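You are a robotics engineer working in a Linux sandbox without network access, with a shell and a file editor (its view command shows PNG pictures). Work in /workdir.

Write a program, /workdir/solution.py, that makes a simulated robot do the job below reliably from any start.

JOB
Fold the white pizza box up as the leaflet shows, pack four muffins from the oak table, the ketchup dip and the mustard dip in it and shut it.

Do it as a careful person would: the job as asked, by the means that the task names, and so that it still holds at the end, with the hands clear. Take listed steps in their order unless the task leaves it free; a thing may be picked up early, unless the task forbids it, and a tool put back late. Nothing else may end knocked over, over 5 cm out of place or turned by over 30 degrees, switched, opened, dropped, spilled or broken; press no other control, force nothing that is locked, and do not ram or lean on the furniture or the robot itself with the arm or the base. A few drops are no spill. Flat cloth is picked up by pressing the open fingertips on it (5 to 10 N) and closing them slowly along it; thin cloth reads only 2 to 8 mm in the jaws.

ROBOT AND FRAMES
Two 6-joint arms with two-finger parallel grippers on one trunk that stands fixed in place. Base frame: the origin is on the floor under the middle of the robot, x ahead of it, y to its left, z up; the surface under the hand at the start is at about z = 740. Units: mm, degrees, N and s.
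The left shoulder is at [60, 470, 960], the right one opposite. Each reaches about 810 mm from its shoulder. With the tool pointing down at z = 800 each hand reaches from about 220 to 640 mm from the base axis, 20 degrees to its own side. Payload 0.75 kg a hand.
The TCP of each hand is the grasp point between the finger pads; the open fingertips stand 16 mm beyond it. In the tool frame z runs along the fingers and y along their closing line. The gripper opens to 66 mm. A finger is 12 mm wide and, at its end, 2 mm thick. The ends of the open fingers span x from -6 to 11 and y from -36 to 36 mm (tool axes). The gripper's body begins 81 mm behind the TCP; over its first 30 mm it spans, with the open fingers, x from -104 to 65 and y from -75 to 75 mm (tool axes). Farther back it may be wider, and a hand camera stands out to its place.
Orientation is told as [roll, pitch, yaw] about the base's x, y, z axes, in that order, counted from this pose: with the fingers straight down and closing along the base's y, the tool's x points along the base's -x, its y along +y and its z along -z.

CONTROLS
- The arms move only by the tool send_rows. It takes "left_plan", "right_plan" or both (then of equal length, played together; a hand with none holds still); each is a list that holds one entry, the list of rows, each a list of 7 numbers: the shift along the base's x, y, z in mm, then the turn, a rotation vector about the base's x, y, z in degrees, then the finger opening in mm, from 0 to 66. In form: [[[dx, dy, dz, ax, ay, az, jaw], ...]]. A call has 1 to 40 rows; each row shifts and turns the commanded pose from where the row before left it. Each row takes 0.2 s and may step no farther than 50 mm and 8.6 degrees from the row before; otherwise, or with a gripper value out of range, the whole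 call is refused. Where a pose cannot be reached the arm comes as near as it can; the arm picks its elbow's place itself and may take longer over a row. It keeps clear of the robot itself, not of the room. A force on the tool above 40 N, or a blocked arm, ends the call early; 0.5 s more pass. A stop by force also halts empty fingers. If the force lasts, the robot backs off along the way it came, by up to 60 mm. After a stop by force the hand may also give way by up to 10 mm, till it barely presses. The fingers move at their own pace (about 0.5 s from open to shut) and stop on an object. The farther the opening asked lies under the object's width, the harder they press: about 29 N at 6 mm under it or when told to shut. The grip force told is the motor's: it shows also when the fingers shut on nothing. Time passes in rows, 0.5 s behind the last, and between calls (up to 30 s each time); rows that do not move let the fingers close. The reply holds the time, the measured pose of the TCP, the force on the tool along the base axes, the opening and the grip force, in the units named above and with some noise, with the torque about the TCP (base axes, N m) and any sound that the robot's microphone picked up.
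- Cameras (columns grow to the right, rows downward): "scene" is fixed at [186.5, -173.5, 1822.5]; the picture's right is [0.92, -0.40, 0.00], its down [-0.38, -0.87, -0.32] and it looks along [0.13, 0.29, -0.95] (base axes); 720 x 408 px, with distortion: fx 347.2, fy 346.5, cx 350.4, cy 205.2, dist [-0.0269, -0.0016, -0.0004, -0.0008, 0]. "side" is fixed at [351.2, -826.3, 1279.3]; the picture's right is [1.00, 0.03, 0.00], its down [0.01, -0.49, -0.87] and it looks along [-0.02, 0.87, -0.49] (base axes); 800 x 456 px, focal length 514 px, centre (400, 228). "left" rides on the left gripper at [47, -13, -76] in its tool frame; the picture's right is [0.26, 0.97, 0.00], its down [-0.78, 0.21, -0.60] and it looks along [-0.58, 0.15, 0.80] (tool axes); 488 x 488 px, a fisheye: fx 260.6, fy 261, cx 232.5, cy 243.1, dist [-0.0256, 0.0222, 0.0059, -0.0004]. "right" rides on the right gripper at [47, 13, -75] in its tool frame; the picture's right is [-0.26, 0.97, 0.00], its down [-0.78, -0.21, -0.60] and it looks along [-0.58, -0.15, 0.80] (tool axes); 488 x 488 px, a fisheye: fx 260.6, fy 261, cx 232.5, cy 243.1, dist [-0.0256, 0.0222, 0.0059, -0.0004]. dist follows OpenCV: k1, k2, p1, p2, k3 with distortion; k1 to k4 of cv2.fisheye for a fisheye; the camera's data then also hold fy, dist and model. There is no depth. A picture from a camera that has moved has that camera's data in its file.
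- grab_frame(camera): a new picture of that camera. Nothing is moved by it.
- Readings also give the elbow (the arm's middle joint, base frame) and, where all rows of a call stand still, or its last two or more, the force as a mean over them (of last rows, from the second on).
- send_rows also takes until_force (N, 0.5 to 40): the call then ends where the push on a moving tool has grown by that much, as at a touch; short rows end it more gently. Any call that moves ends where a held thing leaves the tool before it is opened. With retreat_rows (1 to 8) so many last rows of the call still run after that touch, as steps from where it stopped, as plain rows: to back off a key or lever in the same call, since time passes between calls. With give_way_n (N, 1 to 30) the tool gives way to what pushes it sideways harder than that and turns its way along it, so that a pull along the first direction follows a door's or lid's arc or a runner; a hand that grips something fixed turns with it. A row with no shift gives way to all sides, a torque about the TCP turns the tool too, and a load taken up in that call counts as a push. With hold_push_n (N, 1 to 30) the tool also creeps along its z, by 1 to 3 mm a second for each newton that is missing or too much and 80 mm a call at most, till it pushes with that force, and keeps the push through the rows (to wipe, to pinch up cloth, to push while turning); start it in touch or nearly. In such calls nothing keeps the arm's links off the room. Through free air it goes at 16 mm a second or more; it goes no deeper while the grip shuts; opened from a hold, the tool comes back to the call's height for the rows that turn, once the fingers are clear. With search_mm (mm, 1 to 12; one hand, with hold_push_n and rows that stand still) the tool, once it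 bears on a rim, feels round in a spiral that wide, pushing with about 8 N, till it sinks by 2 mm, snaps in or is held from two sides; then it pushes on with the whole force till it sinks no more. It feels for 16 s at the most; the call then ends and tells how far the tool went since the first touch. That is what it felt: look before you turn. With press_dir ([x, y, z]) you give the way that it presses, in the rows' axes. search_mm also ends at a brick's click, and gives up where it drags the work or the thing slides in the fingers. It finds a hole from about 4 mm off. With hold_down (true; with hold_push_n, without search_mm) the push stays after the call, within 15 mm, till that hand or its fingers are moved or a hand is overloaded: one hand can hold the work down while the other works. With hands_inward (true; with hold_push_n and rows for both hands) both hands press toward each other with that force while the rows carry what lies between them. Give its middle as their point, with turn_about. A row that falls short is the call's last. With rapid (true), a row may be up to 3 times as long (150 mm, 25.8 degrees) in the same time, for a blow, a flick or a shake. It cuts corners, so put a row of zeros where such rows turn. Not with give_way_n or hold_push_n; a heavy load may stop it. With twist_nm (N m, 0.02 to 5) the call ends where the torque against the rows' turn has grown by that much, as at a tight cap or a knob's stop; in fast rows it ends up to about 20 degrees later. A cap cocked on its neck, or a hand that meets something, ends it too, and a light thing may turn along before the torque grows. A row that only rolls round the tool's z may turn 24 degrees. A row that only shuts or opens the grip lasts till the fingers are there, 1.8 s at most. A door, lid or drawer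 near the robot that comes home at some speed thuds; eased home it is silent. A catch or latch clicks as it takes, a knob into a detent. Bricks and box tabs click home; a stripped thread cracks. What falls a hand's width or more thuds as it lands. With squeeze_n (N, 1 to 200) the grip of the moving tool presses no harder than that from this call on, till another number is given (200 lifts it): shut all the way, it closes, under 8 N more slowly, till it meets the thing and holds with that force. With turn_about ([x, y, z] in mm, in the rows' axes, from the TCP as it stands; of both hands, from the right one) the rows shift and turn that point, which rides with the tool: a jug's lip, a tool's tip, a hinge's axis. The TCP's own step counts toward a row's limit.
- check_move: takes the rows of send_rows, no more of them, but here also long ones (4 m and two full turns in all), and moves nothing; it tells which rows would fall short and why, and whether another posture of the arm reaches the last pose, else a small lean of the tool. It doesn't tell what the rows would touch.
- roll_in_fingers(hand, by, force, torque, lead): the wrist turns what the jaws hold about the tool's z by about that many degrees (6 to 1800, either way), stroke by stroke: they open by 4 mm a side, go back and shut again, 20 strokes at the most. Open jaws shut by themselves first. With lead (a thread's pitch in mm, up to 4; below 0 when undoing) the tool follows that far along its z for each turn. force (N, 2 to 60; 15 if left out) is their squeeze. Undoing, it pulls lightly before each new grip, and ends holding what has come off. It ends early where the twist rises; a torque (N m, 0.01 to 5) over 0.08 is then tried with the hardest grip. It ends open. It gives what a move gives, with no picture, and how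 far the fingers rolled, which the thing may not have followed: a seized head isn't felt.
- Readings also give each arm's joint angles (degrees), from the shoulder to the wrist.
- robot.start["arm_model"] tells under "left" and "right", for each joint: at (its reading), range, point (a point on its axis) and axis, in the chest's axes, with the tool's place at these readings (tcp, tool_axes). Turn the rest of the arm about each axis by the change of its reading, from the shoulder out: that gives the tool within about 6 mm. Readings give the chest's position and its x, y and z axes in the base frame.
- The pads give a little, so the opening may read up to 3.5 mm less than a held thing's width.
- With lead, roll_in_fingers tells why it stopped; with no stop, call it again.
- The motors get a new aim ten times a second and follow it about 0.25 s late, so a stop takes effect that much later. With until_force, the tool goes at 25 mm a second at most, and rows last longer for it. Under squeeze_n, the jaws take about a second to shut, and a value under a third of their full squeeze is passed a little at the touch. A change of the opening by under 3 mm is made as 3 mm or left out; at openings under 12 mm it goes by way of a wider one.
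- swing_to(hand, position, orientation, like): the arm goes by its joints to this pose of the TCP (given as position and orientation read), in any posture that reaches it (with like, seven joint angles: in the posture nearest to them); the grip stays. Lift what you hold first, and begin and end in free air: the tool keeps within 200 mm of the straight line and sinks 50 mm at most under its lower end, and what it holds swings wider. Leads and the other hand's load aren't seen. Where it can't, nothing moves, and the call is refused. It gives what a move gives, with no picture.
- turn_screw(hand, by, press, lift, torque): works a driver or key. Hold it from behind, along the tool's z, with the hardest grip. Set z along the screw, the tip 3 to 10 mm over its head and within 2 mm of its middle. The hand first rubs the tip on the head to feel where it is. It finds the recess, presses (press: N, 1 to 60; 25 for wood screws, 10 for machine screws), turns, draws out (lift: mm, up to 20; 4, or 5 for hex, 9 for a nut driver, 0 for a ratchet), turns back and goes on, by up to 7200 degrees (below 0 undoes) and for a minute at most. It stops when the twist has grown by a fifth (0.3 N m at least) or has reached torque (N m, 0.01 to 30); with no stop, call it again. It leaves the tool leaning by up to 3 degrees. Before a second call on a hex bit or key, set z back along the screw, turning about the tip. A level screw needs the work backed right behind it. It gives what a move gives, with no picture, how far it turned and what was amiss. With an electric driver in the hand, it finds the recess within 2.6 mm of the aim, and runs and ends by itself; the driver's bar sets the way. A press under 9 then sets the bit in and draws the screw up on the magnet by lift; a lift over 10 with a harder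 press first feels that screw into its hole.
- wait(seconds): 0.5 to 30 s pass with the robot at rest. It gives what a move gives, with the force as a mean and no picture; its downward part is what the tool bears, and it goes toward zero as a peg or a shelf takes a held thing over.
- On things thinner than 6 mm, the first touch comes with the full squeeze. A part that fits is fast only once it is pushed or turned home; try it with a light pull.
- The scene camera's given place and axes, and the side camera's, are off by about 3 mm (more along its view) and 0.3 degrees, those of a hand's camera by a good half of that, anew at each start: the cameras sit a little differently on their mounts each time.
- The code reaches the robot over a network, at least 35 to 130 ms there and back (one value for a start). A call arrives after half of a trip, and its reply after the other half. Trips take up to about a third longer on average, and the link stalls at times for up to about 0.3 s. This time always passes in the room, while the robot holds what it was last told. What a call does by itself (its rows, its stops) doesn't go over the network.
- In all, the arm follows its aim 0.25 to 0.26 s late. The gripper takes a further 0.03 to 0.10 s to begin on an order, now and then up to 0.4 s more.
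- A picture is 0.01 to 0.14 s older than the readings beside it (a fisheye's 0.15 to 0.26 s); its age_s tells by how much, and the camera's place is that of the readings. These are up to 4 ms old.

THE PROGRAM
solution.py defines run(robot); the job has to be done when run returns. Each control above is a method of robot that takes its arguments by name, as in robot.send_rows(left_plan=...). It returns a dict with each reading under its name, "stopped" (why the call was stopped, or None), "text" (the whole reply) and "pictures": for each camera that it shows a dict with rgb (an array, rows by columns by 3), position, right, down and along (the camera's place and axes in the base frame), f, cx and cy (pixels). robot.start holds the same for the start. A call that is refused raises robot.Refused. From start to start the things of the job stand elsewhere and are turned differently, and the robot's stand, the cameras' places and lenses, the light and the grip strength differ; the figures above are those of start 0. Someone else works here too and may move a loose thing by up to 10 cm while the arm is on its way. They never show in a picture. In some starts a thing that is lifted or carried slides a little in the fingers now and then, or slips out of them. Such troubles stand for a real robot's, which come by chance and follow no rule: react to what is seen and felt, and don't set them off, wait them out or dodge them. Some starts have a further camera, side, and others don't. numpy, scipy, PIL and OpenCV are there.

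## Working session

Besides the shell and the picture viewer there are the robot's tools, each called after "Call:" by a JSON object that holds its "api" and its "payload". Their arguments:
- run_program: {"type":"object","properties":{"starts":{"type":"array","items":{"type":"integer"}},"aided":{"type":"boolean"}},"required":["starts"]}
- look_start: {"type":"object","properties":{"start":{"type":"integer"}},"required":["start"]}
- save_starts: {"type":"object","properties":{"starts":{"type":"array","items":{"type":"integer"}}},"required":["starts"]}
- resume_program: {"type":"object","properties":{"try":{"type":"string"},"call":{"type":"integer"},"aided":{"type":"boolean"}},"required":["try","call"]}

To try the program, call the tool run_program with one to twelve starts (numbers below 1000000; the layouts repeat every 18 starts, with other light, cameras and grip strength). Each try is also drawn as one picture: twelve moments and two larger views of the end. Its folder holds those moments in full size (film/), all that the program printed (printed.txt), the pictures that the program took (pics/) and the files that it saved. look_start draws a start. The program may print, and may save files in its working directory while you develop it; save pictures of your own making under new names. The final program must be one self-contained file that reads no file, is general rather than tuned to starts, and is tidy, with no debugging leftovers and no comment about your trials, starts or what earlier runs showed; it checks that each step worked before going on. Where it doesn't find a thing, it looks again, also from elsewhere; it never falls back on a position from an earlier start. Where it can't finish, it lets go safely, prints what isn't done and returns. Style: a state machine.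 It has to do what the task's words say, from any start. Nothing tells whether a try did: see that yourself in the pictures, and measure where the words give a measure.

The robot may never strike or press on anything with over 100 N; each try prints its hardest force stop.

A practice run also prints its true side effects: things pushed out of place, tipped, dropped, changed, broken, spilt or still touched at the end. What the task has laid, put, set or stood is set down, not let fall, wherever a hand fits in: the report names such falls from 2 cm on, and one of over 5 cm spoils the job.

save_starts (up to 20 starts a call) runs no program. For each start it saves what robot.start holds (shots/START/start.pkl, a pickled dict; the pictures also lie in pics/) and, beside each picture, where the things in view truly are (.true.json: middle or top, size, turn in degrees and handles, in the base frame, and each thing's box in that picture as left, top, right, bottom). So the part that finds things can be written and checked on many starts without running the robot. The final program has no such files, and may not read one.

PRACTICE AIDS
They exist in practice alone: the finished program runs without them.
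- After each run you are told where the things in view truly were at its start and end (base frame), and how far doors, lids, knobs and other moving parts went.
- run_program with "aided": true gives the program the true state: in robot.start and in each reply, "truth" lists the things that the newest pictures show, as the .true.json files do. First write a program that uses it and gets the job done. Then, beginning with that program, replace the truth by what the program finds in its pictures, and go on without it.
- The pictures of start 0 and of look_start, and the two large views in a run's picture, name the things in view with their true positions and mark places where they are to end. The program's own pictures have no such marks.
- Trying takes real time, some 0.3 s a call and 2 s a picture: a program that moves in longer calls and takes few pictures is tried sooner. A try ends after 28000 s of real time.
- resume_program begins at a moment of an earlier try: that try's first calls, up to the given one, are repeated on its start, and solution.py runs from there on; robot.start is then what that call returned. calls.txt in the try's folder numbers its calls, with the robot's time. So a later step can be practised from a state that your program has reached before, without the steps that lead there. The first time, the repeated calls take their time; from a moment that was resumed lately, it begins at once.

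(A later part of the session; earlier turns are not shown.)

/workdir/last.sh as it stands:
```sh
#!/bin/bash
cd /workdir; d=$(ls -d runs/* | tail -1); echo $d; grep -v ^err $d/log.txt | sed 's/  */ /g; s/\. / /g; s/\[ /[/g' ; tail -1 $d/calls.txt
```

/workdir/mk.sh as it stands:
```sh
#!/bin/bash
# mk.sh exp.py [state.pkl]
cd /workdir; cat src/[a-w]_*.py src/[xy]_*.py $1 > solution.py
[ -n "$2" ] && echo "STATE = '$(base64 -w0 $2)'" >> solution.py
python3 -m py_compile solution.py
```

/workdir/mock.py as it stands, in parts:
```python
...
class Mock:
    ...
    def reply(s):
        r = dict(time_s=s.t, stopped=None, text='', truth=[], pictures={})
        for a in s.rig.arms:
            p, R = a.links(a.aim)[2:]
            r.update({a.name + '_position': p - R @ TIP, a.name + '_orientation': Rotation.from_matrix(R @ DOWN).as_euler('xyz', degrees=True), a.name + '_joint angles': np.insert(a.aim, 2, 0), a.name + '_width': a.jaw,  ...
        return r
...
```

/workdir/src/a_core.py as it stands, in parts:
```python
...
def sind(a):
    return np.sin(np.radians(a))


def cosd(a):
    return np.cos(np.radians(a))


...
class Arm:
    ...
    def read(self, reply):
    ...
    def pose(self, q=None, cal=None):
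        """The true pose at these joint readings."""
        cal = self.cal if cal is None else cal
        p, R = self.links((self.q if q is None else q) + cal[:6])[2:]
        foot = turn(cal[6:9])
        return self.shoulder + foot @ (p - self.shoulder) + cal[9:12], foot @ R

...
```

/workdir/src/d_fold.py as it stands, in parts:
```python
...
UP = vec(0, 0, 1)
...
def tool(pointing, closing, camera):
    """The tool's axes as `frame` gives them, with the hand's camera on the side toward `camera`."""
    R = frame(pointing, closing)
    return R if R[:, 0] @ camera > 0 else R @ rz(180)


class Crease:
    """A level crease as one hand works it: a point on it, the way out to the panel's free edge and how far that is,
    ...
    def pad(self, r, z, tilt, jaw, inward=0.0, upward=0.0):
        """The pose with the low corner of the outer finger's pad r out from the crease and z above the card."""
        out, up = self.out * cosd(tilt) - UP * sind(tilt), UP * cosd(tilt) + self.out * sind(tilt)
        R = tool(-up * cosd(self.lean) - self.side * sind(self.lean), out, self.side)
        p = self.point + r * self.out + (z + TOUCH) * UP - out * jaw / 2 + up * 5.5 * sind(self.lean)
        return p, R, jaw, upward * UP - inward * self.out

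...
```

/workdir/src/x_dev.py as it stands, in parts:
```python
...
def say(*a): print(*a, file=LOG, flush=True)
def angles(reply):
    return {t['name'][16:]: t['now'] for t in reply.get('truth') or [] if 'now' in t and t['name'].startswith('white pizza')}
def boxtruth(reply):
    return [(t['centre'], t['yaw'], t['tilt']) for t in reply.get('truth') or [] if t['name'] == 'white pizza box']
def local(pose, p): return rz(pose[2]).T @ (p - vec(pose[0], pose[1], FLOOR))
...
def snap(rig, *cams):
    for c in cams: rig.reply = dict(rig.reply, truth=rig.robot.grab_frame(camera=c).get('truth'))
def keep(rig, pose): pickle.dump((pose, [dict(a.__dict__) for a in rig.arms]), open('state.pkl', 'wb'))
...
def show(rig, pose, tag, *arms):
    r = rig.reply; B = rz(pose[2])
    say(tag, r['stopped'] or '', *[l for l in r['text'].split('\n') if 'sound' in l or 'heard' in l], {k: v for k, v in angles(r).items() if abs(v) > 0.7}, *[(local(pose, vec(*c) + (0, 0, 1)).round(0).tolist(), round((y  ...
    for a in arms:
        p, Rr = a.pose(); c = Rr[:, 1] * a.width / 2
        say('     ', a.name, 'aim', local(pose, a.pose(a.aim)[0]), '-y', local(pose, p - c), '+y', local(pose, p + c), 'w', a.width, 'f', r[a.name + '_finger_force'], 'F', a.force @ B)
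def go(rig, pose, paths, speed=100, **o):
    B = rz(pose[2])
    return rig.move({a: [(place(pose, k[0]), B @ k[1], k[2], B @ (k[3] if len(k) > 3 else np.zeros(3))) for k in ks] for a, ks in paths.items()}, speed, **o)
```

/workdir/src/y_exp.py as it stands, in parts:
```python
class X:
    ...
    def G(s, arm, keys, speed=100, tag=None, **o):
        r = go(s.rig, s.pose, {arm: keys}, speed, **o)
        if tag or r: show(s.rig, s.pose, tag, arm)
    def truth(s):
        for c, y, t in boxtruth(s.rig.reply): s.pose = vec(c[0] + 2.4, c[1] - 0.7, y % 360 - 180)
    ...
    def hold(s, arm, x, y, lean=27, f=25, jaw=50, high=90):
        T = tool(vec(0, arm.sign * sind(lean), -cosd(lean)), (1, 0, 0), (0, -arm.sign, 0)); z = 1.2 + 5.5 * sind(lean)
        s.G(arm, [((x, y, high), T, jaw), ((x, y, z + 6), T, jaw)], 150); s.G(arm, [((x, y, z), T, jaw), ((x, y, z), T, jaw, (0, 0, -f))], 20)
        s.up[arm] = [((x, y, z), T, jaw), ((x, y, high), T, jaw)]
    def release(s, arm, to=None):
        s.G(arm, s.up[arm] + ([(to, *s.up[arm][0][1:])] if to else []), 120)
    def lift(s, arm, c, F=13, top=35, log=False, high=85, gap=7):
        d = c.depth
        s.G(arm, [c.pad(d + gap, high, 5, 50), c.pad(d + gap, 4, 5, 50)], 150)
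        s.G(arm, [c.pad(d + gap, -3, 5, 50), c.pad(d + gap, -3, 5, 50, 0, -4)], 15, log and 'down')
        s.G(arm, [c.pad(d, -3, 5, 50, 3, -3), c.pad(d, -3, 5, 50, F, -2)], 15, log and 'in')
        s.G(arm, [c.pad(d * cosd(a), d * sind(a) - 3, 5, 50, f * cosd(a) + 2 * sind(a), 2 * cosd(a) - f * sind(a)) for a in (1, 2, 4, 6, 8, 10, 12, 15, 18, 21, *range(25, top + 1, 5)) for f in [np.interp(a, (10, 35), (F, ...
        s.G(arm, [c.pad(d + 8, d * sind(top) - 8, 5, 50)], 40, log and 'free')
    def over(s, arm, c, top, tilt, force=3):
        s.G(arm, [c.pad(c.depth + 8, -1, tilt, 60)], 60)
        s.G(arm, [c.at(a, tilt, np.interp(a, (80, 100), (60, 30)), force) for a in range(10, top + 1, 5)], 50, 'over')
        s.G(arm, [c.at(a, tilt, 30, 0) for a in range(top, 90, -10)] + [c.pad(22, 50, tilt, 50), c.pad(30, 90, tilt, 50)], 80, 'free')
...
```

Call:
{"api": "resume_program", "payload": {"try": "022_start4", "call": 38, "aided": true}}

```text
start 4: the program ran to its end; ended at 145 s after 27 calls; force stops 0; side effects: sale box front is still touched; picture: runs/030_start4/film.png
truly, at the start (base frame, mm): white pizza box middle [400.0, 115.0, 741.0], turned 175.0 degrees; muffin middle [606.0, 378.0, 756.0], turned 129.0 degrees; white pizza box inside top [400.0, 113.0, 743.0], turned 175.0 degrees; muffin middle [495.0, 370.0, 756.0], turned 60.0 degrees; muffin middle [330.0, 407.0, 756.0], turned -29.0 degrees; muffin middle [416.0, 418.0, 756.0], turned 14.0 degrees; ketchup dip middle [380.0, -469.0, 755.0], turned 65.0 degrees; mustard dip middle [643.0, -231.0, 755.0], turned -150.0 degrees; white pizza box inner wall middle [417.0, 303.0, 741.0], turned to -0.0 degrees (shut 90.0, open 0.0); white pizza box wall top middle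 [414.0, 271.0, 741.0], turned to -0.0 degrees (shut 90.0, open 0.0); white pizza box front wall middle [411.0, 240.0, 741.0], turned to -0.0 degrees (shut 90.0, open 0.0); white pizza box right front ear middle [291.0, 247.0, 741.0], turned to -0.0 degrees (shut 90.0, open 0.0); white pizza box right back ear middle [270.0, 3.0, 741.0], turned to 0.0 degrees (shut 90.0, open 0.0); white pizza box right lid wing middle [270.0, -124.0, 741.0], turned to 0.0 degrees (shut 90.0, open 0.0); white pizza box left front ear middle [530.0, 227.0, 741.0], turned to -0.0 degrees (shut 90.0, open 0.0); white pizza box back wall middle [389.0, -10.0, 741.0], turned to -0.0 degrees (shut 90.0, open 0.0)
truly, at the end (base frame, mm): white pizza box middle [393.0, 37.0, 741.0], turned 180.0 degrees; muffin middle [606.0, 378.0, 756.0], turned 129.0 degrees; white pizza box inside top [393.0, 36.0, 743.0], turned 180.0 degrees; muffin middle [495.0, 370.0, 756.0], turned 60.0 degrees; muffin middle [330.0, 407.0, 756.0], turned -29.0 degrees; muffin middle [416.0, 418.0, 756.0], turned 14.0 degrees; ketchup dip middle [380.0, -469.0, 755.0], turned 65.0 degrees; mustard dip middle [643.0, -231.0, 755.0], turned -150.0 degrees; white pizza box front wall middle [394.0, 163.0, 741.0], turned to -0.1 degrees (shut 90.0, open 0.0); white pizza box wall top middle [394.0, 195.0, 741.0], turned to 0.6 degrees (shut 90.0, open 0.0); white pizza box inner wall middle [395.0, 226.0, 742.0], turned to -0.0 degrees (shut 90.0, open 0.0); white pizza box left front ear middle [496.0, 159.0, 768.0], turned to -1.2 degrees (shut 90.0, open 0.0); white pizza box right front ear middle [274.0, 161.0, 742.0], turned to 0.1 degrees (shut 90.0, open 0.0); white pizza box right back ear middle [273.0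, -85.0, 742.0], turned to 0.1 degrees (shut 90.0, open 0.0); white pizza box right side middle [273.0, 38.0, 742.0], turned to 0.0 degrees (shut 90.0, open 0.0); white pizza box back wall middle [393.0, -88.0, 742.0], turned to -0.0 degrees (shut 90.0, open 0.0)
truly, parts that move: white pizza box inner wall turns from 90 (shut) to 0 (open) degrees: -0 at the start, -0 to -0 on the way, -0 at the end; white pizza box wall top turns from 90 (shut) to 0 (open) degrees: -0 at the start, -0 to 0.6 on the way, 0.6 at the end; white pizza box front wall turns from 90 (shut) to 0 (open) degrees: -0 at the start, -0.1 to -0 on the way, -0.1 at the end; white pizza box right front ear turns from 90 (shut) to 0 (open) degrees: -0 at the start, -0 to 0.1 on the way, 0.1 at the end; white pizza box right back ear turns from 90 (shut) to 0 (open) degrees: 0 at the start, 0 to 0.1 on the way, 0.1 at the end; white pizza box right lid wing turns from 90 (shut) to 0 (open) degrees: 0 at the start, 0 to 0.3 on the way, 0.3 at the end; white pizza box left front ear turns from 90 (shut) to 0 (open) degrees: -0 at the start, -1.5 to 0.1 on the way, -1.2 at the end; white pizza box back wall turns from 90 (shut) to 0 (open) degrees: -0 at the start, -0 to 0.1 on the way, -0 at the end
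```

```bash
cd /workdir && ./last.sh
```

```text
runs/030_start4
lifted {'left side': 32.1} ([-4.0, 1.0, -1.0], 0, 0)
 left aim [113.8 40 35.5] -y [87.2 42.9 35.1] +y [137.5 42.6 30.7] w 50.5 f 4.9 F [23.3 -6.4 -2.5]
over {'left front ear': -1.5, 'left side': 135.6} ([-2.0, 1.0, -1.0], 1, 0)
 left aim [40.1 75 32.6] -y [27.2 74.7 41.8] +y [57.2 74.5 37 ] w 30.4 f 0.8 F [11.7 -5.5 2.3]
free {'left front ear': -1.2, 'left side': 69.5} ([-2.0, 1.0, -1.0], 1, 0)
 left aim [97.4 75 98 ] -y [73.9 76.9 103.8] +y [123.6 77 95.1] w 50.5 f 0.1 F [0.5 0.1 -5.4]
down {'left side': 69.4, 'left front ear': -1.2} ([-2.0, -0.0, -1.0], 0, 0)
 right aim [-127.1 0 2.1] -y [-104.1 -2.8 2.9] +y [-153 -2.7 -1 ] w 49.0 f 0.4 F [-1 -3.7 13.4]
in {'right side': 1.1, 'left side': 69.4, 'left front ear': -1.2} ([-1.0, 1.0, -1.0], 0, 0)
 right aim [-124.1 0 2.1] -y [-96.1 -2.6 4.8] +y [-147.2 -2.6 0.3] w 51.3 f 7.0 F [-18.1 -8.6 -0.6]
lifted {'left side': 69.4, 'left front ear': -1.2} ([-1.0, 1.0, -1.0], 0, 0)
 right aim [-113.7 0 34.9] -y [-72 -9.2 34.2] +y [-120.7 -8.3 29.3] w 49.0 f 0.1 F [-1.9 -1.5 -6.4]
free {'left side': 69.4, 'left front ear': -1.2} ([-1.0, 1.0, -1.0], 0, 0)
 right aim [-132.1 0 29.9] -y [-106.9 -1.1 31.7] +y [-155.8 -1 27.5] w 49.0 f 0.1 F [4.9 11.1 -3.6]
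over {'left side': 69.4, 'left front ear': -1.2, 'left back ear': -1.2} ([-2.0, 1.0, -1.0], 0, 0)
 right aim [-42.5 -70 34.4] -y [-25.9 -74.9 33.4] +y [-55.5 -74.9 28.3] w 30.0 f 0.0 F [-6 -7.8 2.9]
free {'left side': 69.4, 'left front ear': -1.2, 'left back ear': -1.2} ([-2.0, 1.0, -1.0], 0, 0)
 right aim [-97.1 -70 96.7] -y [-72.1 -71.7 100.7] +y [-121.5 -71.7 92 ] w 50.2 f 0.0 F [0.5 -1 -5.6]
65 144.7 s grab_frame
```

```bash
cd /workdir && cat > exp.py <<'E'
def run(robot):
    x = X(robot); L, R = x.L, x.R
    x.G(R, [((-125, -100, 110), tool((0, .4, -1), (1, 0, 0), (0, -1, 0)), 50)])
    x.hold(L, 35, 20, high=100)
    arm = R; s = x; F = 13
    def line(tag):
        r = x.rig.reply; p, Rr = arm.pose(); t = [local(x.pose, p + k * Rr[:, 1] * arm.width / 2) for k in (1, -1)]
        say(tag, angles(r).get('right side'), min(t, key=lambda v: v[0]), r['right_finger_force'], arm.force, boxtruth(r)[0][0])
    for lean, y in ((20, 0), (0, -30)):
        c = Crease((-91.5, y), (-1, 0), 57.3, (0, -1), lean); d = c.depth
        s.G(arm, [c.pad(d + 4, 45, 5, 50), c.pad(d + 4, 4, 5, 50)], 150)
        s.G(arm, [c.pad(d + 4, -3, 5, 50), c.pad(d + 4, -3, 5, 50, 0, -4)], 15); line('down')
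        s.G(arm, [c.pad(d, -3, 5, 50, 3, -3), c.pad(d, -3, 5, 50, F, -2)], 15); line('in')
        for a in (1, 2, 4, 6, 8, 10, 12, 15, 18, 22):
            s.G(arm, [c.pad(d * cosd(a), d * sind(a) - 3, 5, 50, F * cosd(a) + 2 * sind(a), 2 * cosd(a) - F * sind(a))], 30); line(a)
            if x.rig.reply['right_finger_force'] < 1: break
        s.G(arm, [c.pad(d + 8, 15, 5, 50)], 30); line('free')
E
./mk.sh exp.py runs/022_start4/state.pkl
```

```text
(no output)
```

Call:
{"api": "resume_program", "payload": {"try": "022_start4", "call": 38, "aided": true}}

```text
start 4: the program ran to its end; ended at 117 s after 32 calls; force stops 0; side effects: sale box is still touched; picture: runs/031_start4/film.png
truly, at the start (base frame, mm): white pizza box middle [400.0, 115.0, 741.0], turned 175.0 degrees; muffin middle [606.0, 378.0, 756.0], turned 129.0 degrees; white pizza box inside top [400.0, 113.0, 743.0], turned 175.0 degrees; muffin middle [495.0, 370.0, 756.0], turned 60.0 degrees; muffin middle [330.0, 407.0, 756.0], turned -29.0 degrees; muffin middle [416.0, 418.0, 756.0], turned 14.0 degrees; ketchup dip middle [380.0, -469.0, 755.0], turned 65.0 degrees; mustard dip middle [643.0, -231.0, 755.0], turned -150.0 degrees; white pizza box inner wall middle [417.0, 303.0, 741.0], turned to -0.0 degrees (shut 90.0, open 0.0); white pizza box wall top middle [414.0, 271.0, 741.0], turned to -0.0 degrees (shut 90.0, open 0.0); white pizza box front wall middle [411.0, 240.0, 741.0], turned to -0.0 degrees (shut 90.0, open 0.0); white pizza box right front ear middle [291.0, 247.0, 741.0], turned to -0.0 degrees (shut 90.0, open 0.0); white pizza box right back ear middle [270.0, 3.0, 741.0], turned to 0.0 degrees (shut 90.0, open 0.0); white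 pizza box right lid wing middle [270.0, -124.0, 741.0], turned to 0.0 degrees (shut 90.0, open 0.0); white pizza box left front ear middle [530.0, 227.0, 741.0], turned to -0.0 degrees (shut 90.0, open 0.0); white pizza box back wall middle [389.0, -10.0, 741.0], turned to -0.0 degrees (shut 90.0, open 0.0)
truly, at the end (base frame, mm): white pizza box middle [399.0, 38.0, 741.0], turned 179.0 degrees; muffin middle [606.0, 378.0, 756.0], turned 129.0 degrees; white pizza box inside top [399.0, 37.0, 743.0], turned 179.0 degrees; muffin middle [495.0, 370.0, 756.0], turned 60.0 degrees; muffin middle [330.0, 407.0, 756.0], turned -29.0 degrees; muffin middle [416.0, 418.0, 756.0], turned 14.0 degrees; ketchup dip middle [380.0, -469.0, 755.0], turned 65.0 degrees; mustard dip middle [643.0, -231.0, 755.0], turned -150.0 degrees; white pizza box right side middle [278.0, 40.0, 742.0], turned to 1.8 degrees (shut 90.0, open 0.0); white pizza box left side middle [519.0, 37.0, 741.0], turned to 0.0 degrees (shut 90.0, open 0.0); white pizza box right back ear middle [277.0, -83.0, 742.0], turned to 0.0 degrees (shut 90.0, open 0.0); white pizza box front wall middle [400.0, 164.0, 742.0], turned to 0.0 degrees (shut 90.0, open 0.0); white pizza box left front ear middle [520.0, 160.0, 742.0], turned to 0.1 degrees (shut 90.0, open 0.0); white pizza box wall top middle [400.0, 196.0, 742.0], turned to 0.6 degrees (shut 90.0, open 0.0); white pizza box back wall middle [397.0, -87.0, 741.0], turned to 0.0 degrees (shut 90.0, open 0.0); white pizza box right front ear middle [280.0, 162.0, 742.0], turned to 0.1 degrees (shut 90.0, open 0.0)
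truly, parts that move: white pizza box inner wall turns from 90 (shut) to 0 (open) degrees: -0 at the start, -0 to -0 on the way, -0 at the end; white pizza box wall top turns from 90 (shut) to 0 (open) degrees: -0 at the start, -0 to 0.6 on the way, 0.6 at the end; white pizza box front wall turns from 90 (shut) to 0 (open) degrees: -0 at the start, -0 to -0 on the way, 0 at the end; white pizza box right front ear turns from 90 (shut) to 0 (open) degrees: -0 at the start, -0 to 0.1 on the way, 0.1 at the end; white pizza box right back ear turns from 90 (shut) to 0 (open) degrees: 0 at the start, 0 to 0 on the way, 0 at the end; white pizza box right lid wing turns from 90 (shut) to 0 (open) degrees: 0 at the start, 0 to 0.3 on the way, 0.3 at the end; white pizza box left front ear turns from 90 (shut) to 0 (open) degrees: -0 at the start, -0 to 0.1 on the way, 0.1 at the end; white pizza box back wall turns from 90 (shut) to 0 (open) degrees: -0 at the start, -0 to -0 on the way, 0 at the end
```

```bash
cd /workdir && ./last.sh
```

```text
runs/031_start4
down 0.0 [-156.5 -5.9 -1 ] 1.1 [-5 -9.2 13.3] [395.0, 35.0, 741.0]
in 0.4 [-147.1 -2.6 -0.2] 6.8 [-17.2 -8.6 1.4] [396.0, 36.0, 741.0]
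1 0.8 [-146.6 -2.3 0.2] 6.3 [-14.5 -2.4 -5.8] [396.0, 36.0, 741.0]
2 1.2 [-146.3 -2 0.7] 6.9 [-13.5 0.2 -6.5] [396.0, 37.0, 741.0]
4 2.0 [-146.3 -2 1.2] 6.6 [-14.8 -4.9 -6.3] [396.0, 37.0, 741.0]
6 2.8 [-146 -1.9 2.1] 6.9 [-11.8 2.4 -6.9] [397.0, 37.0, 741.0]
8 4.6 [-145.7 -1.9 3.8] 6.8 [-10.9 4 -8.1] [397.0, 37.0, 741.0]
10 7.7 [-145.5 -1.7 6.9] 6.3 [-13.4 0.3 -7.8] [397.0, 37.0, 741.0]
12 9.0 [-145.2 -1.9 8.1] 6.2 [-13.9 0.8 -8.4] [397.0, 37.0, 741.0]
15 10.4 [-144.9 -1.8 9.6] 6.9 [-10.1 5.3 -8.3] [397.0, 37.0, 741.0]
18 11.9 [-144.7 -1.8 11.2] 6.8 [-9.7 7.5 -8.3] [397.0, 37.0, 741.0]
22 15.4 [-144.2 -1.7 14.6] 6.8 [-12.1 6 -8 ] [397.0, 37.0, 741.0]
free 0.2 [-154.8 -1.3 17 ] 0.1 [5.2 11 -5.5] [397.0, 37.0, 741.0]
down 0.2 [-154.5 -35 -2.4] 1.1 [-2.2 -4.5 12.7] [397.0, 37.0, 741.0]
in 0.4 [-145.1 -32.5 -2.1] 6.6 [-17.9 -11.7 -0.8] [397.0, 37.0, 741.0]
1 0.9 [-145 -32.6 -1.2] 7.1 [-15.3 -4.9 -6.6] [397.0, 38.0, 741.0]
2 1.6 [-144.8 -32.8 -0.8] 6.7 [-15.6 -4.8 -5.7] [398.0, 38.0, 741.0]
4 2.4 [-144.5 -32.4 0.1] 7.0 [-11.2 3.4 -6.6] [398.0, 38.0, 741.0]
6 3.8 [-144.5 -32 1.3] 7.5 [-10.4 6.8 -7.1] [398.0, 38.0, 741.0]
8 6.8 [-144.1 -32.1 4.3] 6.8 [-10.7 3.1 -6.4] [398.0, 38.0, 741.0]
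10 7.9 [-143.9 -31.9 5.4] 6.2 [-10.7 4.7 -6.2] [398.0, 38.0, 741.0]
12 10.1 [-143.6 -32 7.6] 6.5 [-9.4 7.2 -7.6] [398.0, 38.0, 741.0]
15 11.2 [-143.2 -31.8 8.7] 6.4 [-9.5 6.4 -7.5] [398.0, 38.0, 741.0]
18 15.1 [-142.3 -32.3 12.4] 5.2 [-12.4 1.1 -8.2] [398.0, 38.0, 741.0]
22 17.4 [-141.8 -32.2 14.7] 5.9 [-11.3 4 -8.1] [399.0, 38.0, 741.0]
free 1.8 [-156.8 -30.8 17.4] 0.1 [2.9 7.1 -3.9] [399.0, 38.0, 741.0]
70 117.1 s send_rows
```

```bash
cd /workdir && cat > exp.py <<'E'
def run(robot):
    x = X(robot); L, R = x.L, x.R
    x.G(R, [((-125, -100, 110), tool((0, .4, -1), (1, 0, 0), (0, -1, 0)), 50)])
    x.hold(L, 35, 20, high=100)
    arm = R; s = x; F = 13
    def line(tag):
        r = x.rig.reply; p, Rr = arm.pose(); t = [local(x.pose, p + k * Rr[:, 1] * arm.width / 2) for k in (1, -1)]
        say(tag, angles(r).get('right side'), min(t, key=lambda v: v[0]), r['right_finger_force'], arm.force, boxtruth(r)[0][0])
    for top in (8, 12, 15, 18, 21, 25, 35):
        c = Crease((-91.5, 0), (-1, 0), 57.3, (0, -1), 20); d = c.depth
        s.G(arm, [c.pad(d + 3, 25, 5, 50), c.pad(d + 3, 4, 5, 50)], 150)
        s.G(arm, [c.pad(d + 3, -3, 5, 50), c.pad(d + 3, -3, 5, 50, 0, -4)], 15)
        s.G(arm, [c.pad(d, -3, 5, 50, 3, -3), c.pad(d, -3, 5, 50, F, -2)], 15); line('in')
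        s.G(arm, [c.pad(d * cosd(a), d * sind(a) - 3, 5, 50, F * cosd(a) + 2 * sind(a), 2 * cosd(a) - F * sind(a)) for a in (1, 2, 4, 6, 8, 10, 12, 15, 18, 21, 25, 30, 35) if a <= top], 30); line(top)
        s.G(arm, [c.pad(d + 8, top, 5, 50)], 30); line('free'); x.truth()
E
./mk.sh exp.py runs/022_start4/state.pkl
```

```text
(no output)
```

Call:
{"api": "resume_program", "payload": {"try": "022_start4", "call": 38, "aided": true}}

```text
start 4: the program ran to its end; ended at 143 s after 39 calls; force stops 0; side effects: sale box is still touched; picture: runs/032_start4/film.png
truly, at the start (base frame, mm): white pizza box middle [400.0, 115.0, 741.0], turned 175.0 degrees; muffin middle [606.0, 378.0, 756.0], turned 129.0 degrees; white pizza box inside top [400.0, 113.0, 743.0], turned 175.0 degrees; muffin middle [495.0, 370.0, 756.0], turned 60.0 degrees; muffin middle [330.0, 407.0, 756.0], turned -29.0 degrees; muffin middle [416.0, 418.0, 756.0], turned 14.0 degrees; ketchup dip middle [380.0, -469.0, 755.0], turned 65.0 degrees; mustard dip middle [643.0, -231.0, 755.0], turned -150.0 degrees; white pizza box inner wall middle [417.0, 303.0, 741.0], turned to -0.0 degrees (shut 90.0, open 0.0); white pizza box wall top middle [414.0, 271.0, 741.0], turned to -0.0 degrees (shut 90.0, open 0.0); white pizza box front wall middle [411.0, 240.0, 741.0], turned to -0.0 degrees (shut 90.0, open 0.0); white pizza box right front ear middle [291.0, 247.0, 741.0], turned to -0.0 degrees (shut 90.0, open 0.0); white pizza box right back ear middle [270.0, 3.0, 741.0], turned to 0.0 degrees (shut 90.0, open 0.0); white pizza box right lid wing middle [270.0, -124.0, 741.0], turned to 0.0 degrees (shut 90.0, open 0.0); white pizza box left front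 ear middle [530.0, 227.0, 741.0], turned to -0.0 degrees (shut 90.0, open 0.0); white pizza box back wall middle [389.0, -10.0, 741.0], turned to -0.0 degrees (shut 90.0, open 0.0)
truly, at the end (base frame, mm): white pizza box middle [400.0, 40.0, 741.0], turned 179.0 degrees; muffin middle [606.0, 378.0, 756.0], turned 129.0 degrees; white pizza box inside top [400.0, 38.0, 743.0], turned 179.0 degrees; muffin middle [495.0, 370.0, 756.0], turned 60.0 degrees; muffin middle [330.0, 407.0, 756.0], turned -29.0 degrees; muffin middle [416.0, 418.0, 756.0], turned 14.0 degrees; ketchup dip middle [380.0, -469.0, 755.0], turned 65.0 degrees; mustard dip middle [643.0, -231.0, 755.0], turned -150.0 degrees; white pizza box right side middle [281.0, 41.0, 749.0], turned to 14.6 degrees (shut 90.0, open 0.0); white pizza box left side middle [521.0, 38.0, 741.0], turned to 0.1 degrees (shut 90.0, open 0.0); white pizza box front wall middle [402.0, 165.0, 742.0], turned to 0.0 degrees (shut 90.0, open 0.0); white pizza box right back ear middle [280.0, -82.0, 749.0], turned to 0.0 degrees (shut 90.0, open 0.0); white pizza box left front ear middle [522.0, 161.0, 742.0], turned to 0.1 degrees (shut 90.0, open 0.0); white pizza box right front ear middle [283.0, 163.0, 749.0], turned to 0.1 degrees (shut 90.0, open 0.0); white pizza box wall top middle [402.0, 197.0, 742.0], turned to 0.6 degrees (shut 90.0, open 0.0); white pizza box back wall middle [399.0, -86.0, 741.0], turned to 0.0 degrees (shut 90.0, open 0.0)
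truly, parts that move: white pizza box inner wall turns from 90 (shut) to 0 (open) degrees: -0 at the start, -0 to -0 on the way, -0 at the end; white pizza box wall top turns from 90 (shut) to 0 (open) degrees: -0 at the start, -0 to 0.6 on the way, 0.6 at the end; white pizza box front wall turns from 90 (shut) to 0 (open) degrees: -0 at the start, -0 to -0 on the way, 0 at the end; white pizza box right front ear turns from 90 (shut) to 0 (open) degrees: -0 at the start, -0 to 0.1 on the way, 0.1 at the end; white pizza box right back ear turns from 90 (shut) to 0 (open) degrees: 0 at the start, 0 to 0 on the way, 0 at the end; white pizza box right lid wing turns from 90 (shut) to 0 (open) degrees: 0 at the start, 0 to 0.3 on the way, 0.3 at the end; white pizza box left front ear turns from 90 (shut) to 0 (open) degrees: -0 at the start, -0 to 0.1 on the way, 0.1 at the end; white pizza box back wall turns from 90 (shut) to 0 (open) degrees: -0 at the start, -0 to -0 on the way, 0 at the end
```

```bash
cd /workdir && ./last.sh
```

```text
runs/032_start4
in 0.9 [-146.7 -1.5 0.3] 7.0 [-17.4 -11 -0.7] [396.0, 36.0, 741.0]
8 5.5 [-145.6 -0.7 4.6] 7.2 [-9.4 7.6 -7.3] [397.0, 36.0, 741.0]
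free 0.2 [-156.6 -2.3 9.8] 0.0 [4.2 8.5 -5.1] [397.0, 36.0, 741.0]
in 0.5 [-147.4 -2.5 -0.4] 7.3 [-15 -3.8 0 ] [397.0, 37.0, 741.0]
12 7.9 [-146.1 -2.1 7.2] 5.8 [-12.9 -0.8 -6.9] [398.0, 38.0, 741.0]
free 0.0 [-157.2 -1.4 14.2] 0.1 [4.9 9.8 -4.8] [398.0, 38.0, 741.0]
in 0.3 [-147.3 -2.5 -0.4] 6.8 [-17.3 -8.4 -0.6] [398.0, 38.0, 741.0]
15 11.1 [-145.8 -2.2 10.2] 6.3 [-12.3 3.8 -7.7] [399.0, 38.0, 741.0]
free 0.0 [-156.9 -2.2 18.5] 0.0 [4.9 10.2 -5.8] [399.0, 38.0, 741.0]
in 0.7 [-147.8 -3 0.1] 6.8 [-18.5 -9.4 -0.2] [399.0, 38.0, 741.0]
18 13.2 [-146 -2.7 12.3] 6.5 [-13 4.5 -8.4] [399.0, 39.0, 741.0]
free 0.0 [-156.8 -1.8 21.5] 0.0 [4.8 10.5 -4.6] [399.0, 39.0, 741.0]
in 0.8 [-147.4 -3.5 -0 ] 6.7 [-17.7 -10.7 -0.8] [399.0, 39.0, 741.0]
21 16.4 [-144.9 -3.2 15.4] 6.5 [-12.1 4.7 -8.4] [400.0, 39.0, 741.0]
free 0.5 [-156.5 -2.8 24.6] 0.0 [5.3 10.1 -4.6] [400.0, 39.0, 741.0]
in 0.9 [-148 -3.7 -0.4] 7.1 [-16.1 -4.9 -0.4] [400.0, 39.0, 741.0]
25 21.6 [-143.9 -3.2 19.9] 5.5 [-13.2 2.1 -7.5] [400.0, 39.0, 741.0]
free 4.8 [-156.4 -2.6 28.9] 0.0 [5.8 10.8 -4.2] [400.0, 39.0, 741.0]
in 5.3 [-147.1 -4 -0.2] 6.7 [-17.6 -10 -0.2] [400.0, 39.0, 741.0]
35 37.0 [-136.5 -3.7 28.8] 4.6 [-10.2 2.5 -4.6] [400.0, 40.0, 741.0]
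free 14.6 [-156.6 -2 38.6] 0.1 [2.6 5.1 -5.1] [400.0, 40.0, 741.0]
77 143.0 s send_rows
```

```bash
cd /workdir && cat > exp.py <<'E'
def run(robot):
    x = X(robot); L, R = x.L, x.R
    x.G(L, [((125, 150, 110), tool((0, -.4, -1), (1, 0, 0), (0, 1, 0)), 50)])
    x.hold(R, -45, 20)
    x.lift(L, Crease((91.5, 40), (1, 0), 57.3, (0, 1), 27)); x.truth()
    x.over(L, Crease((91.5, 75), (1, 0), 57.3, (0, 1), 30), 145, 10)
    x.release(R, (-125, -40, 90)); x.truth()
    x.hold(L, 35, 20, high=100)
    arm = R; s = x; F = 13
    def line(tag):
        r = x.rig.reply; p, Rr = arm.pose(); t = [local(x.pose, p + k * Rr[:, 1] * arm.width / 2) for k in (1, -1)]
        say(tag, angles(r).get('right side'), min(t, key=lambda v: v[0]), r['right_finger_force'], arm.force, boxtruth(r)[0][0], r['text'].split('\n')[0][:80])
    c = Crease((-91.5, 0), (-1, 0), 57.3, (0, -1), 20); d = c.depth
    s.G(arm, [c.pad(d + 3, 85, 5, 50), c.pad(d + 3, 4, 5, 50)], 150)
    s.G(arm, [c.pad(d + 3, -3, 5, 50), c.pad(d + 3, -3, 5, 50, 0, -4)], 15)
    s.G(arm, [c.pad(d, -3, 5, 50, 3, -3), c.pad(d, -3, 5, 50, F, -2)], 15); line('in')
    for angs in ((1, 2, 4), (6, 8), (10, 12), (15, 18), (21, 25), (30, 35)):
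        s.G(arm, [c.pad(d * cosd(a), d * sind(a) - 3, 5, 50, F * cosd(a) + 2 * sind(a), 2 * cosd(a) - F * sind(a)) for a in angs], 30); line(angs[-1])
    s.G(arm, [c.pad(d + 8, 25, 5, 50)], 30); line('free'); x.truth()
    x.over(R, Crease((-91.5, -70), (-1, 0), 57.3, (0, -1), 15), 140, 10)
    x.release(L); x.truth(); x.hold(L, 0, 130, f=12)
    snap(x.rig, 'side'); keep(x.rig, x.pose)
E
./mk.sh exp.py runs/022_start4/state.pkl
```

```text
(no output)
```

Call:
{"api": "resume_program", "payload": {"try": "022_start4", "call": 38, "aided": true}}

```text
start 4: the program ran to its end; ended at 148 s after 32 calls; force stops 0; side effects: sale box front is still touched; picture: runs/033_start4/film.png
truly, at the start (base frame, mm): white pizza box middle [400.0, 115.0, 741.0], turned 175.0 degrees; muffin middle [606.0, 378.0, 756.0], turned 129.0 degrees; white pizza box inside top [400.0, 113.0, 743.0], turned 175.0 degrees; muffin middle [495.0, 370.0, 756.0], turned 60.0 degrees; muffin middle [330.0, 407.0, 756.0], turned -29.0 degrees; muffin middle [416.0, 418.0, 756.0], turned 14.0 degrees; ketchup dip middle [380.0, -469.0, 755.0], turned 65.0 degrees; mustard dip middle [643.0, -231.0, 755.0], turned -150.0 degrees; white pizza box inner wall middle [417.0, 303.0, 741.0], turned to -0.0 degrees (shut 90.0, open 0.0); white pizza box wall top middle [414.0, 271.0, 741.0], turned to -0.0 degrees (shut 90.0, open 0.0); white pizza box front wall middle [411.0, 240.0, 741.0], turned to -0.0 degrees (shut 90.0, open 0.0); white pizza box right front ear middle [291.0, 247.0, 741.0], turned to -0.0 degrees (shut 90.0, open 0.0); white pizza box right back ear middle [270.0, 3.0, 741.0], turned to 0.0 degrees (shut 90.0, open 0.0); white pizza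 box right lid wing middle [270.0, -124.0, 741.0], turned to 0.0 degrees (shut 90.0, open 0.0); white pizza box left front ear middle [530.0, 227.0, 741.0], turned to -0.0 degrees (shut 90.0, open 0.0); white pizza box back wall middle [389.0, -10.0, 741.0], turned to -0.0 degrees (shut 90.0, open 0.0)
truly, at the end (base frame, mm): white pizza box middle [393.0, 37.0, 742.0], turned 180.0 degrees; muffin middle [606.0, 378.0, 756.0], turned 129.0 degrees; white pizza box inside top [393.0, 35.0, 743.0], turned 180.0 degrees; muffin middle [495.0, 370.0, 756.0], turned 60.0 degrees; muffin middle [330.0, 407.0, 756.0], turned -29.0 degrees; muffin middle [416.0, 418.0, 756.0], turned 14.0 degrees; ketchup dip middle [380.0, -469.0, 755.0], turned 65.0 degrees; mustard dip middle [643.0, -231.0, 755.0], turned -150.0 degrees; white pizza box front wall middle [394.0, 162.0, 741.0], turned to -0.1 degrees (shut 90.0, open 0.0); white pizza box wall top middle [394.0, 194.0, 741.0], turned to 0.6 degrees (shut 90.0, open 0.0); white pizza box inner wall middle [394.0, 225.0, 742.0], turned to -0.0 degrees (shut 90.0, open 0.0); white pizza box left front ear middle [496.0, 159.0, 768.0], turned to -1.1 degrees (shut 90.0, open 0.0); white pizza box right front ear middle [274.0, 160.0, 744.0], turned to 0.1 degrees (shut 90.0, open 0.0); white pizza box right back ear middle [273.0, -85.0, 744.0], turned to 0.1 degrees (shut 90.0, open 0.0); white pizza box right side middle [273.0, 37.0, 744.0], turned to 5.0 degrees (shut 90.0, open 0.0); white pizza box back wall middle [392.0, -89.0, 742.0], turned to -0.0 degrees (shut 90.0, open 0.0)
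truly, parts that move: white pizza box inner wall turns from 90 (shut) to 0 (open) degrees: -0 at the start, -0 to -0 on the way, -0 at the end; white pizza box wall top turns from 90 (shut) to 0 (open) degrees: -0 at the start, -0 to 0.6 on the way, 0.6 at the end; white pizza box front wall turns from 90 (shut) to 0 (open) degrees: -0 at the start, -0.1 to -0 on the way, -0.1 at the end; white pizza box right front ear turns from 90 (shut) to 0 (open) degrees: -0 at the start, -0 to 0.1 on the way, 0.1 at the end; white pizza box right back ear turns from 90 (shut) to 0 (open) degrees: 0 at the start, 0 to 0.1 on the way, 0.1 at the end; white pizza box right lid wing turns from 90 (shut) to 0 (open) degrees: 0 at the start, 0 to 0.3 on the way, 0.3 at the end; white pizza box left front ear turns from 90 (shut) to 0 (open) degrees: -0 at the start, -2 to 0.1 on the way, -1.1 at the end; white pizza box back wall turns from 90 (shut) to 0 (open) degrees: -0 at the start, -0 to 0.1 on the way, -0 at the end
```

```bash
cd /workdir && ./last.sh | tail -n +8
```

```text
in 0.2 [-148.1 -2.8 -0.4] 6.2 [-16.2 -6.1 -1 ] [393.0, 36.0, 741.0] time_s: 122.0
4 2.2 [-147.8 -2.5 1.6] 6.4 [-15.2 -3.8 -5.6] [393.0, 36.0, 741.0] time_s: 123.2
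8 4.6 [-147.9 -2.4 3.7] 7.0 [-11.1 3.5 -7.7] [393.0, 37.0, 741.0] time_s: 124.2
12 7.0 [-147.3 -2.2 6.2] 7.3 [-12.9 2.5 -8.2] [393.0, 37.0, 741.0] time_s: 125.2
18 12.7 [-146.5 -2.5 11.9] 6.1 [-13.3 0.7 -8.8] [393.0, 37.0, 741.0] time_s: 126.3
25 18.8 [-144.9 -2.4 17.4] 6.6 [-11.8 5.1 -6.6] [393.0, 37.0, 741.0] time_s: 127.3
35 3.0 [-115.9 -11.9 27.9] 0.1 [-1.8 -1.1 -5.1] [393.0, 37.0, 741.0] time_s: 128.3
free 3.0 [-156 -2.4 27.8] 0.0 [4.5 10.4 -4 ] [393.0, 37.0, 741.0] time_s: 129.7
over {'left side': 69.5, 'right side': 5.0, 'left front ear': -1.1, 'left back ear': -1.1} ([-2.0, 1.0, -1.0], 0, 0)
 right aim [-42.5 -70 34.4] -y [-25.8 -74.3 33.4] +y [-55 -74.3 28.4] w 29.6 f 0.0 F [-5.9 -6.6 3 ]
free {'left side': 69.5, 'left front ear': -1.1, 'right side': 5.0, 'left back ear': -1.1} ([-2.0, 1.0, -1.0], 0, 0)
 right aim [-97.1 -70 96.7] -y [-71.9 -70.6 100.9] +y [-121.4 -70.5 92.2] w 50.2 f 0.1 F [-0.4 -0.8 -6.3]
70 148.1 s grab_frame
```

```bash
cd /workdir
python3 - <<'E'
s=open('src/y_exp.py').read()
a=s.index('    def lift('); b=s.index('    def over(')
s=s[:a]+'''    def lift(s, arm, c, F=19, top=35, log=False, high=85, gap=7, press=28):
        d = c.depth; other = s.L if arm is s.R else s.R; h = s.up[other][0]
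        def both(keys, speed, tag):
            go(s.rig, s.pose, {arm: keys, other: [(*h, -0.45 * k[3] * (1, 1, 0) - press * UP) for k in keys]}, speed)
            if tag: show(s.rig, s.pose, tag, arm, *([other] if log else []))
        s.G(arm, [c.pad(d + gap, high, 5, 50), c.pad(d + gap, 4, 5, 50)], 150)
        s.G(arm, [c.pad(d + gap, -3, 5, 50), c.pad(d + gap, -3, 5, 50, 0, -4)], 15)
        both([c.pad(d, -3, 5, 50, 3, -4), c.pad(d, -3, 5, 50, F, -5)], 15, log and 'in')
        both([c.pad(d * cosd(a), d * sind(a) - 3, 5, 50, F * cosd(a) + 3 * sind(a), min(a - 3, 3) * cosd(a) - F * sind(a)) for a in (1, 2, 4, 6, 8, 10, 12, 15, 18, 21, *range(25, top + 1, 5))], 30, 'lifted')
        both([c.pad(d * cosd(top), d * sind(top) - 8, 5, 50, 3), c.pad(d + 8, d * sind(top) - 12, 5, 50)], 40, log and 'free')
'''+s[b:]
open('src/y_exp.py','w').write(s)
E
cat > exp.py <<'E'
def run(robot):
    x = X(robot); L, R = x.L, x.R
    x.G(L, [((125, 150, 110), tool((0, -.4, -1), (1, 0, 0), (0, 1, 0)), 50)])
    x.hold(R, -45, 30)
    x.lift(L, Crease((91.5, 40), (1, 0), 57.3, (0, 1), 27), F=17, log=True); x.truth()
    x.over(L, Crease((91.5, 75), (1, 0), 57.3, (0, 1), 30), 145, 10)
    x.release(R, (-125, -40, 90)); x.truth()
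    x.hold(L, 35, 10, high=100)
    x.lift(R, Crease((-91.5, 0), (-1, 0), 57.3, (0, -1), 20), F=17, log=True, gap=3); x.truth()
    x.over(R, Crease((-91.5, -70), (-1, 0), 57.3, (0, -1), 15), 140, 10)
    x.release(L); x.truth(); x.hold(L, 0, 130, f=12)
    snap(x.rig, 'side'); keep(x.rig, x.pose)
E
./mk.sh exp.py runs/022_start4/state.pkl; python3 mock.py
```

```text
call 10 line [536, 655, 660, 685] {'hands': np.float64(17.0)}
call 11 line [536, 655, 660, 686] {'hands': np.float64(17.0)}
call 17 line [536, 655, 676, 680] {'hands': np.float64(23.1)}
call 18 line [536, 655, 676, 681] {'hands': np.float64(23.3)}
call 21 line [536, 655, 660, 685] {'hands': np.float64(21.3)}
call 22 line [536, 655, 660, 686] {'hands': np.float64(21.3)}
ok 26 calls 63 s
```

Call:
{"api": "resume_program", "payload": {"try": "022_start4", "call": 38, "aided": true}}

```text
start 4: the program ran to its end; ended at 147 s after 27 calls; force stops 0; side effects: sale box front is still touched; picture: runs/034_start4/film.png
truly, at the start (base frame, mm): white pizza box middle [400.0, 115.0, 741.0], turned 175.0 degrees; muffin middle [606.0, 378.0, 756.0], turned 129.0 degrees; white pizza box inside top [400.0, 113.0, 743.0], turned 175.0 degrees; muffin middle [495.0, 370.0, 756.0], turned 60.0 degrees; muffin middle [330.0, 407.0, 756.0], turned -29.0 degrees; muffin middle [416.0, 418.0, 756.0], turned 14.0 degrees; ketchup dip middle [380.0, -469.0, 755.0], turned 65.0 degrees; mustard dip middle [643.0, -231.0, 755.0], turned -150.0 degrees; white pizza box inner wall middle [417.0, 303.0, 741.0], turned to -0.0 degrees (shut 90.0, open 0.0); white pizza box wall top middle [414.0, 271.0, 741.0], turned to -0.0 degrees (shut 90.0, open 0.0); white pizza box front wall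 middle [411.0, 240.0, 741.0], turned to -0.0 degrees (shut 90.0, open 0.0); white pizza box right front ear middle [291.0, 247.0, 741.0], turned to -0.0 degrees (shut 90.0, open 0.0); white pizza box right back ear middle [270.0, 3.0, 741.0], turned to 0.0 degrees (shut 90.0, open 0.0); white pizza box right lid wing middle [270.0, -124.0, 741.0], turned to 0.0 degrees (shut 90.0, open 0.0); white pizza box left front ear middle [530.0, 227.0, 741.0], turned to -0.0 degrees (shut 90.0, open 0.0); white pizza box back wall middle [389.0, -10.0, 741.0], turned to -0.0 degrees (shut 90.0, open 0.0)
truly, at the end (base frame, mm): white pizza box middle [395.0, 35.0, 741.0], turned 179.0 degrees; muffin middle [606.0, 378.0, 756.0], turned 129.0 degrees; white pizza box inside top [395.0, 33.0, 743.0], turned 179.0 degrees; muffin middle [495.0, 370.0, 756.0], turned 60.0 degrees; muffin middle [330.0, 407.0, 756.0], turned -29.0 degrees; muffin middle [416.0, 418.0, 756.0], turned 14.0 degrees; ketchup dip middle [380.0, -469.0, 755.0], turned 65.0 degrees; mustard dip middle [643.0, -231.0, 755.0], turned -150.0 degrees; white pizza box front wall middle [397.0, 160.0, 741.0], turned to -0.1 degrees (shut 90.0, open 0.0); white pizza box wall top middle [397.0, 192.0, 741.0], turned to 0.6 degrees (shut 90.0, open 0.0); white pizza box inner wall middle [398.0, 223.0, 742.0], turned to -0.0 degrees (shut 90.0, open 0.0); white pizza box right front ear middle [295.0, 159.0, 768.0], turned to -0.9 degrees (shut 90.0, open 0.0); white pizza box left front ear middle [499.0, 156.0, 768.0], turned to -1.2 degrees (shut 90.0, open 0.0); white pizza box right back ear middle [291.0, -86.0, 768.0], turned to -0.9 degrees (shut 90.0, open 0.0); white pizza box right side middle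 [293.0, 37.0, 768.0], turned to 69.4 degrees (shut 90.0, open 0.0); white pizza box back wall middle [393.0, -90.0, 741.0], turned to -0.0 degrees (shut 90.0, open 0.0)
truly, parts that move: white pizza box inner wall turns from 90 (shut) to 0 (open) degrees: -0 at the start, -0 to -0 on the way, -0 at the end; white pizza box wall top turns from 90 (shut) to 0 (open) degrees: -0 at the start, -0 to 0.6 on the way, 0.6 at the end; white pizza box front wall turns from 90 (shut) to 0 (open) degrees: -0 at the start, -0.1 to -0 on the way, -0.1 at the end; white pizza box right front ear turns from 90 (shut) to 0 (open) degrees: -0 at the start, -1.8 to 0.1 on the way, -0.9 at the end; white pizza box right back ear turns from 90 (shut) to 0 (open) degrees: 0 at the start, -1.8 to 0.1 on the way, -0.9 at the end; white pizza box right lid wing turns from 90 (shut) to 0 (open) degrees: 0 at the start, 0 to 0.3 on the way, 0.3 at the end; white pizza box left front ear turns from 90 (shut) to 0 (open) degrees: -0 at the start, -1.7 to 0.1 on the way, -1.2 at the end; white pizza box back wall turns from 90 (shut) to 0 (open) degrees: -0 at the start, -0 to 0.1 on the way, -0 at the end
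```

```bash
cd /workdir && ./last.sh
```

```text
runs/034_start4
in {} ([-2.0, 0.0, -1.0], 0, 0)
 left aim [124.1 40 2.7] -y [96.5 42 4.3] +y [148.1 41.1 0.2] w 51.7 f 9.2 F [29.3 -4.5 11.6]
 right aim [-45 30 3.7] -y [-23.2 28.2 2.2] +y [-72.2 27.8 2.1] w 49.0 f 0.0 F [-9.6 3.3 27 ]
lifted {'left side': 38.8} ([-2.0, 0.0, -1.0], 0, 0)
 left aim [113.8 40 35.5] -y [85 41.8 40 ] +y [135.7 40.9 35.9] w 50.9 f 7.0 F [26.6 -6.5 3.2]
 right aim [-45 30 3.7] -y [-23.4 28.2 2.3] +y [-72.4 27.7 2.2] w 49.0 f 0.1 F [-10.2 -0.1 25.4]
free {'left side': 14.2} ([-2.0, 0.0, -1.0], 0, 0)
 left aim [132.1 40 26.5] -y [109.1 40.3 29.3] +y [157.5 40.4 25.2] w 48.6 f 0.2 F [-14.3 7.9 2.5]
 right aim [-45 30 3.7] -y [-23.3 28 2.1] +y [-72.3 27.5 2 ] w 49.0 f 0.0 F [7.9 13 31.9]
over {'left front ear': -1.7, 'left side': 135.6} ([-2.0, 1.0, -1.0], 0, 0)
 left aim [40.1 75 32.6] -y [27.8 75.3 40.7] +y [58.2 75.1 35.9] w 30.8 f 1.0 F [11.7 -4.5 0.6]
free {'left front ear': -1.2, 'left side': 69.5} ([-2.0, 1.0, -1.0], 0, 0)
 left aim [97.4 75 98 ] -y [73.1 76 103.7] +y [122.9 76.2 95.4] w 50.5 f 0.0 F [-0.1 -0.5 -5.1]
in {'left side': 69.5, 'left front ear': -1.2} ([-2.0, 1.0, -1.0], 0, 0)
 right aim [-124.1 0 2.1] -y [-95.9 -2.5 3.8] +y [-147.4 -2.3 -0.7] w 51.7 f 8.2 F [-22.2 -9.9 3.4]
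 left aim [35 10 3.7] -y [8.1 10.3 2.6] +y [58.3 10.2 2.7] w 50.2 f 0.0 F [19.7 -9.8 30 ]
lifted {'right side': 32.3, 'left side': 69.5, 'left front ear': -1.2} ([-2.0, 1.0, -1.0], 0, 0)
 right aim [-113.7 0 34.9] -y [-88.5 -2.8 33.9] +y [-139.2 -2.4 29.8] w 50.9 f 7.6 F [-17.1 0.8 -1.3]
 left aim [35 10 3.7] -y [8.2 10.6 2.4] +y [58 10.6 2.5] w 49.8 f 0.2 F [12.5 -7.9 26.8]
free {'right side': 11.6, 'left side': 69.5, 'left front ear': -1.2} ([-2.0, 2.0, -1.0], 0, 0)
 right aim [-132.1 0 25.9] -y [-106.6 -1.9 28.5] +y [-155 -2 24.2] w 48.6 f 0.1 F [5.7 10.7 -3.9]
 left aim [35 10 3.7] -y [7.9 10.7 2.5] +y [57.7 10.6 2.6] w 49.8 f 0.1 F [-0.9 -1.8 21.8]
over {'right back ear': -1.8, 'left side': 69.5, 'right side': 135.8, 'left front ear': -1.2, 'right front ear': -1.8} ([-2.0, 1.0, -1.0], 0, 0)
 right aim [-42.5 -70 34.4] -y [-27.8 -70.7 39.3] +y [-57.8 -70.6 34.1] w 30.4 f 0.8 F [-8.1 -8 7.7]
free {'left side': 69.5, 'right back ear': -0.9, 'right side': 69.5, 'left front ear': -1.2, 'left back ear': -1.2} ([-2.0, 1.0, -1.0], 0, 0)
 right aim [-97.1 -70 96.7] -y [-71.2 -71.1 101.8] +y [-120.9 -71.1 92.9] w 50.5 f 0.0 F [-0.9 -1.6 -5.7]
65 146.6 s grab_frame
```

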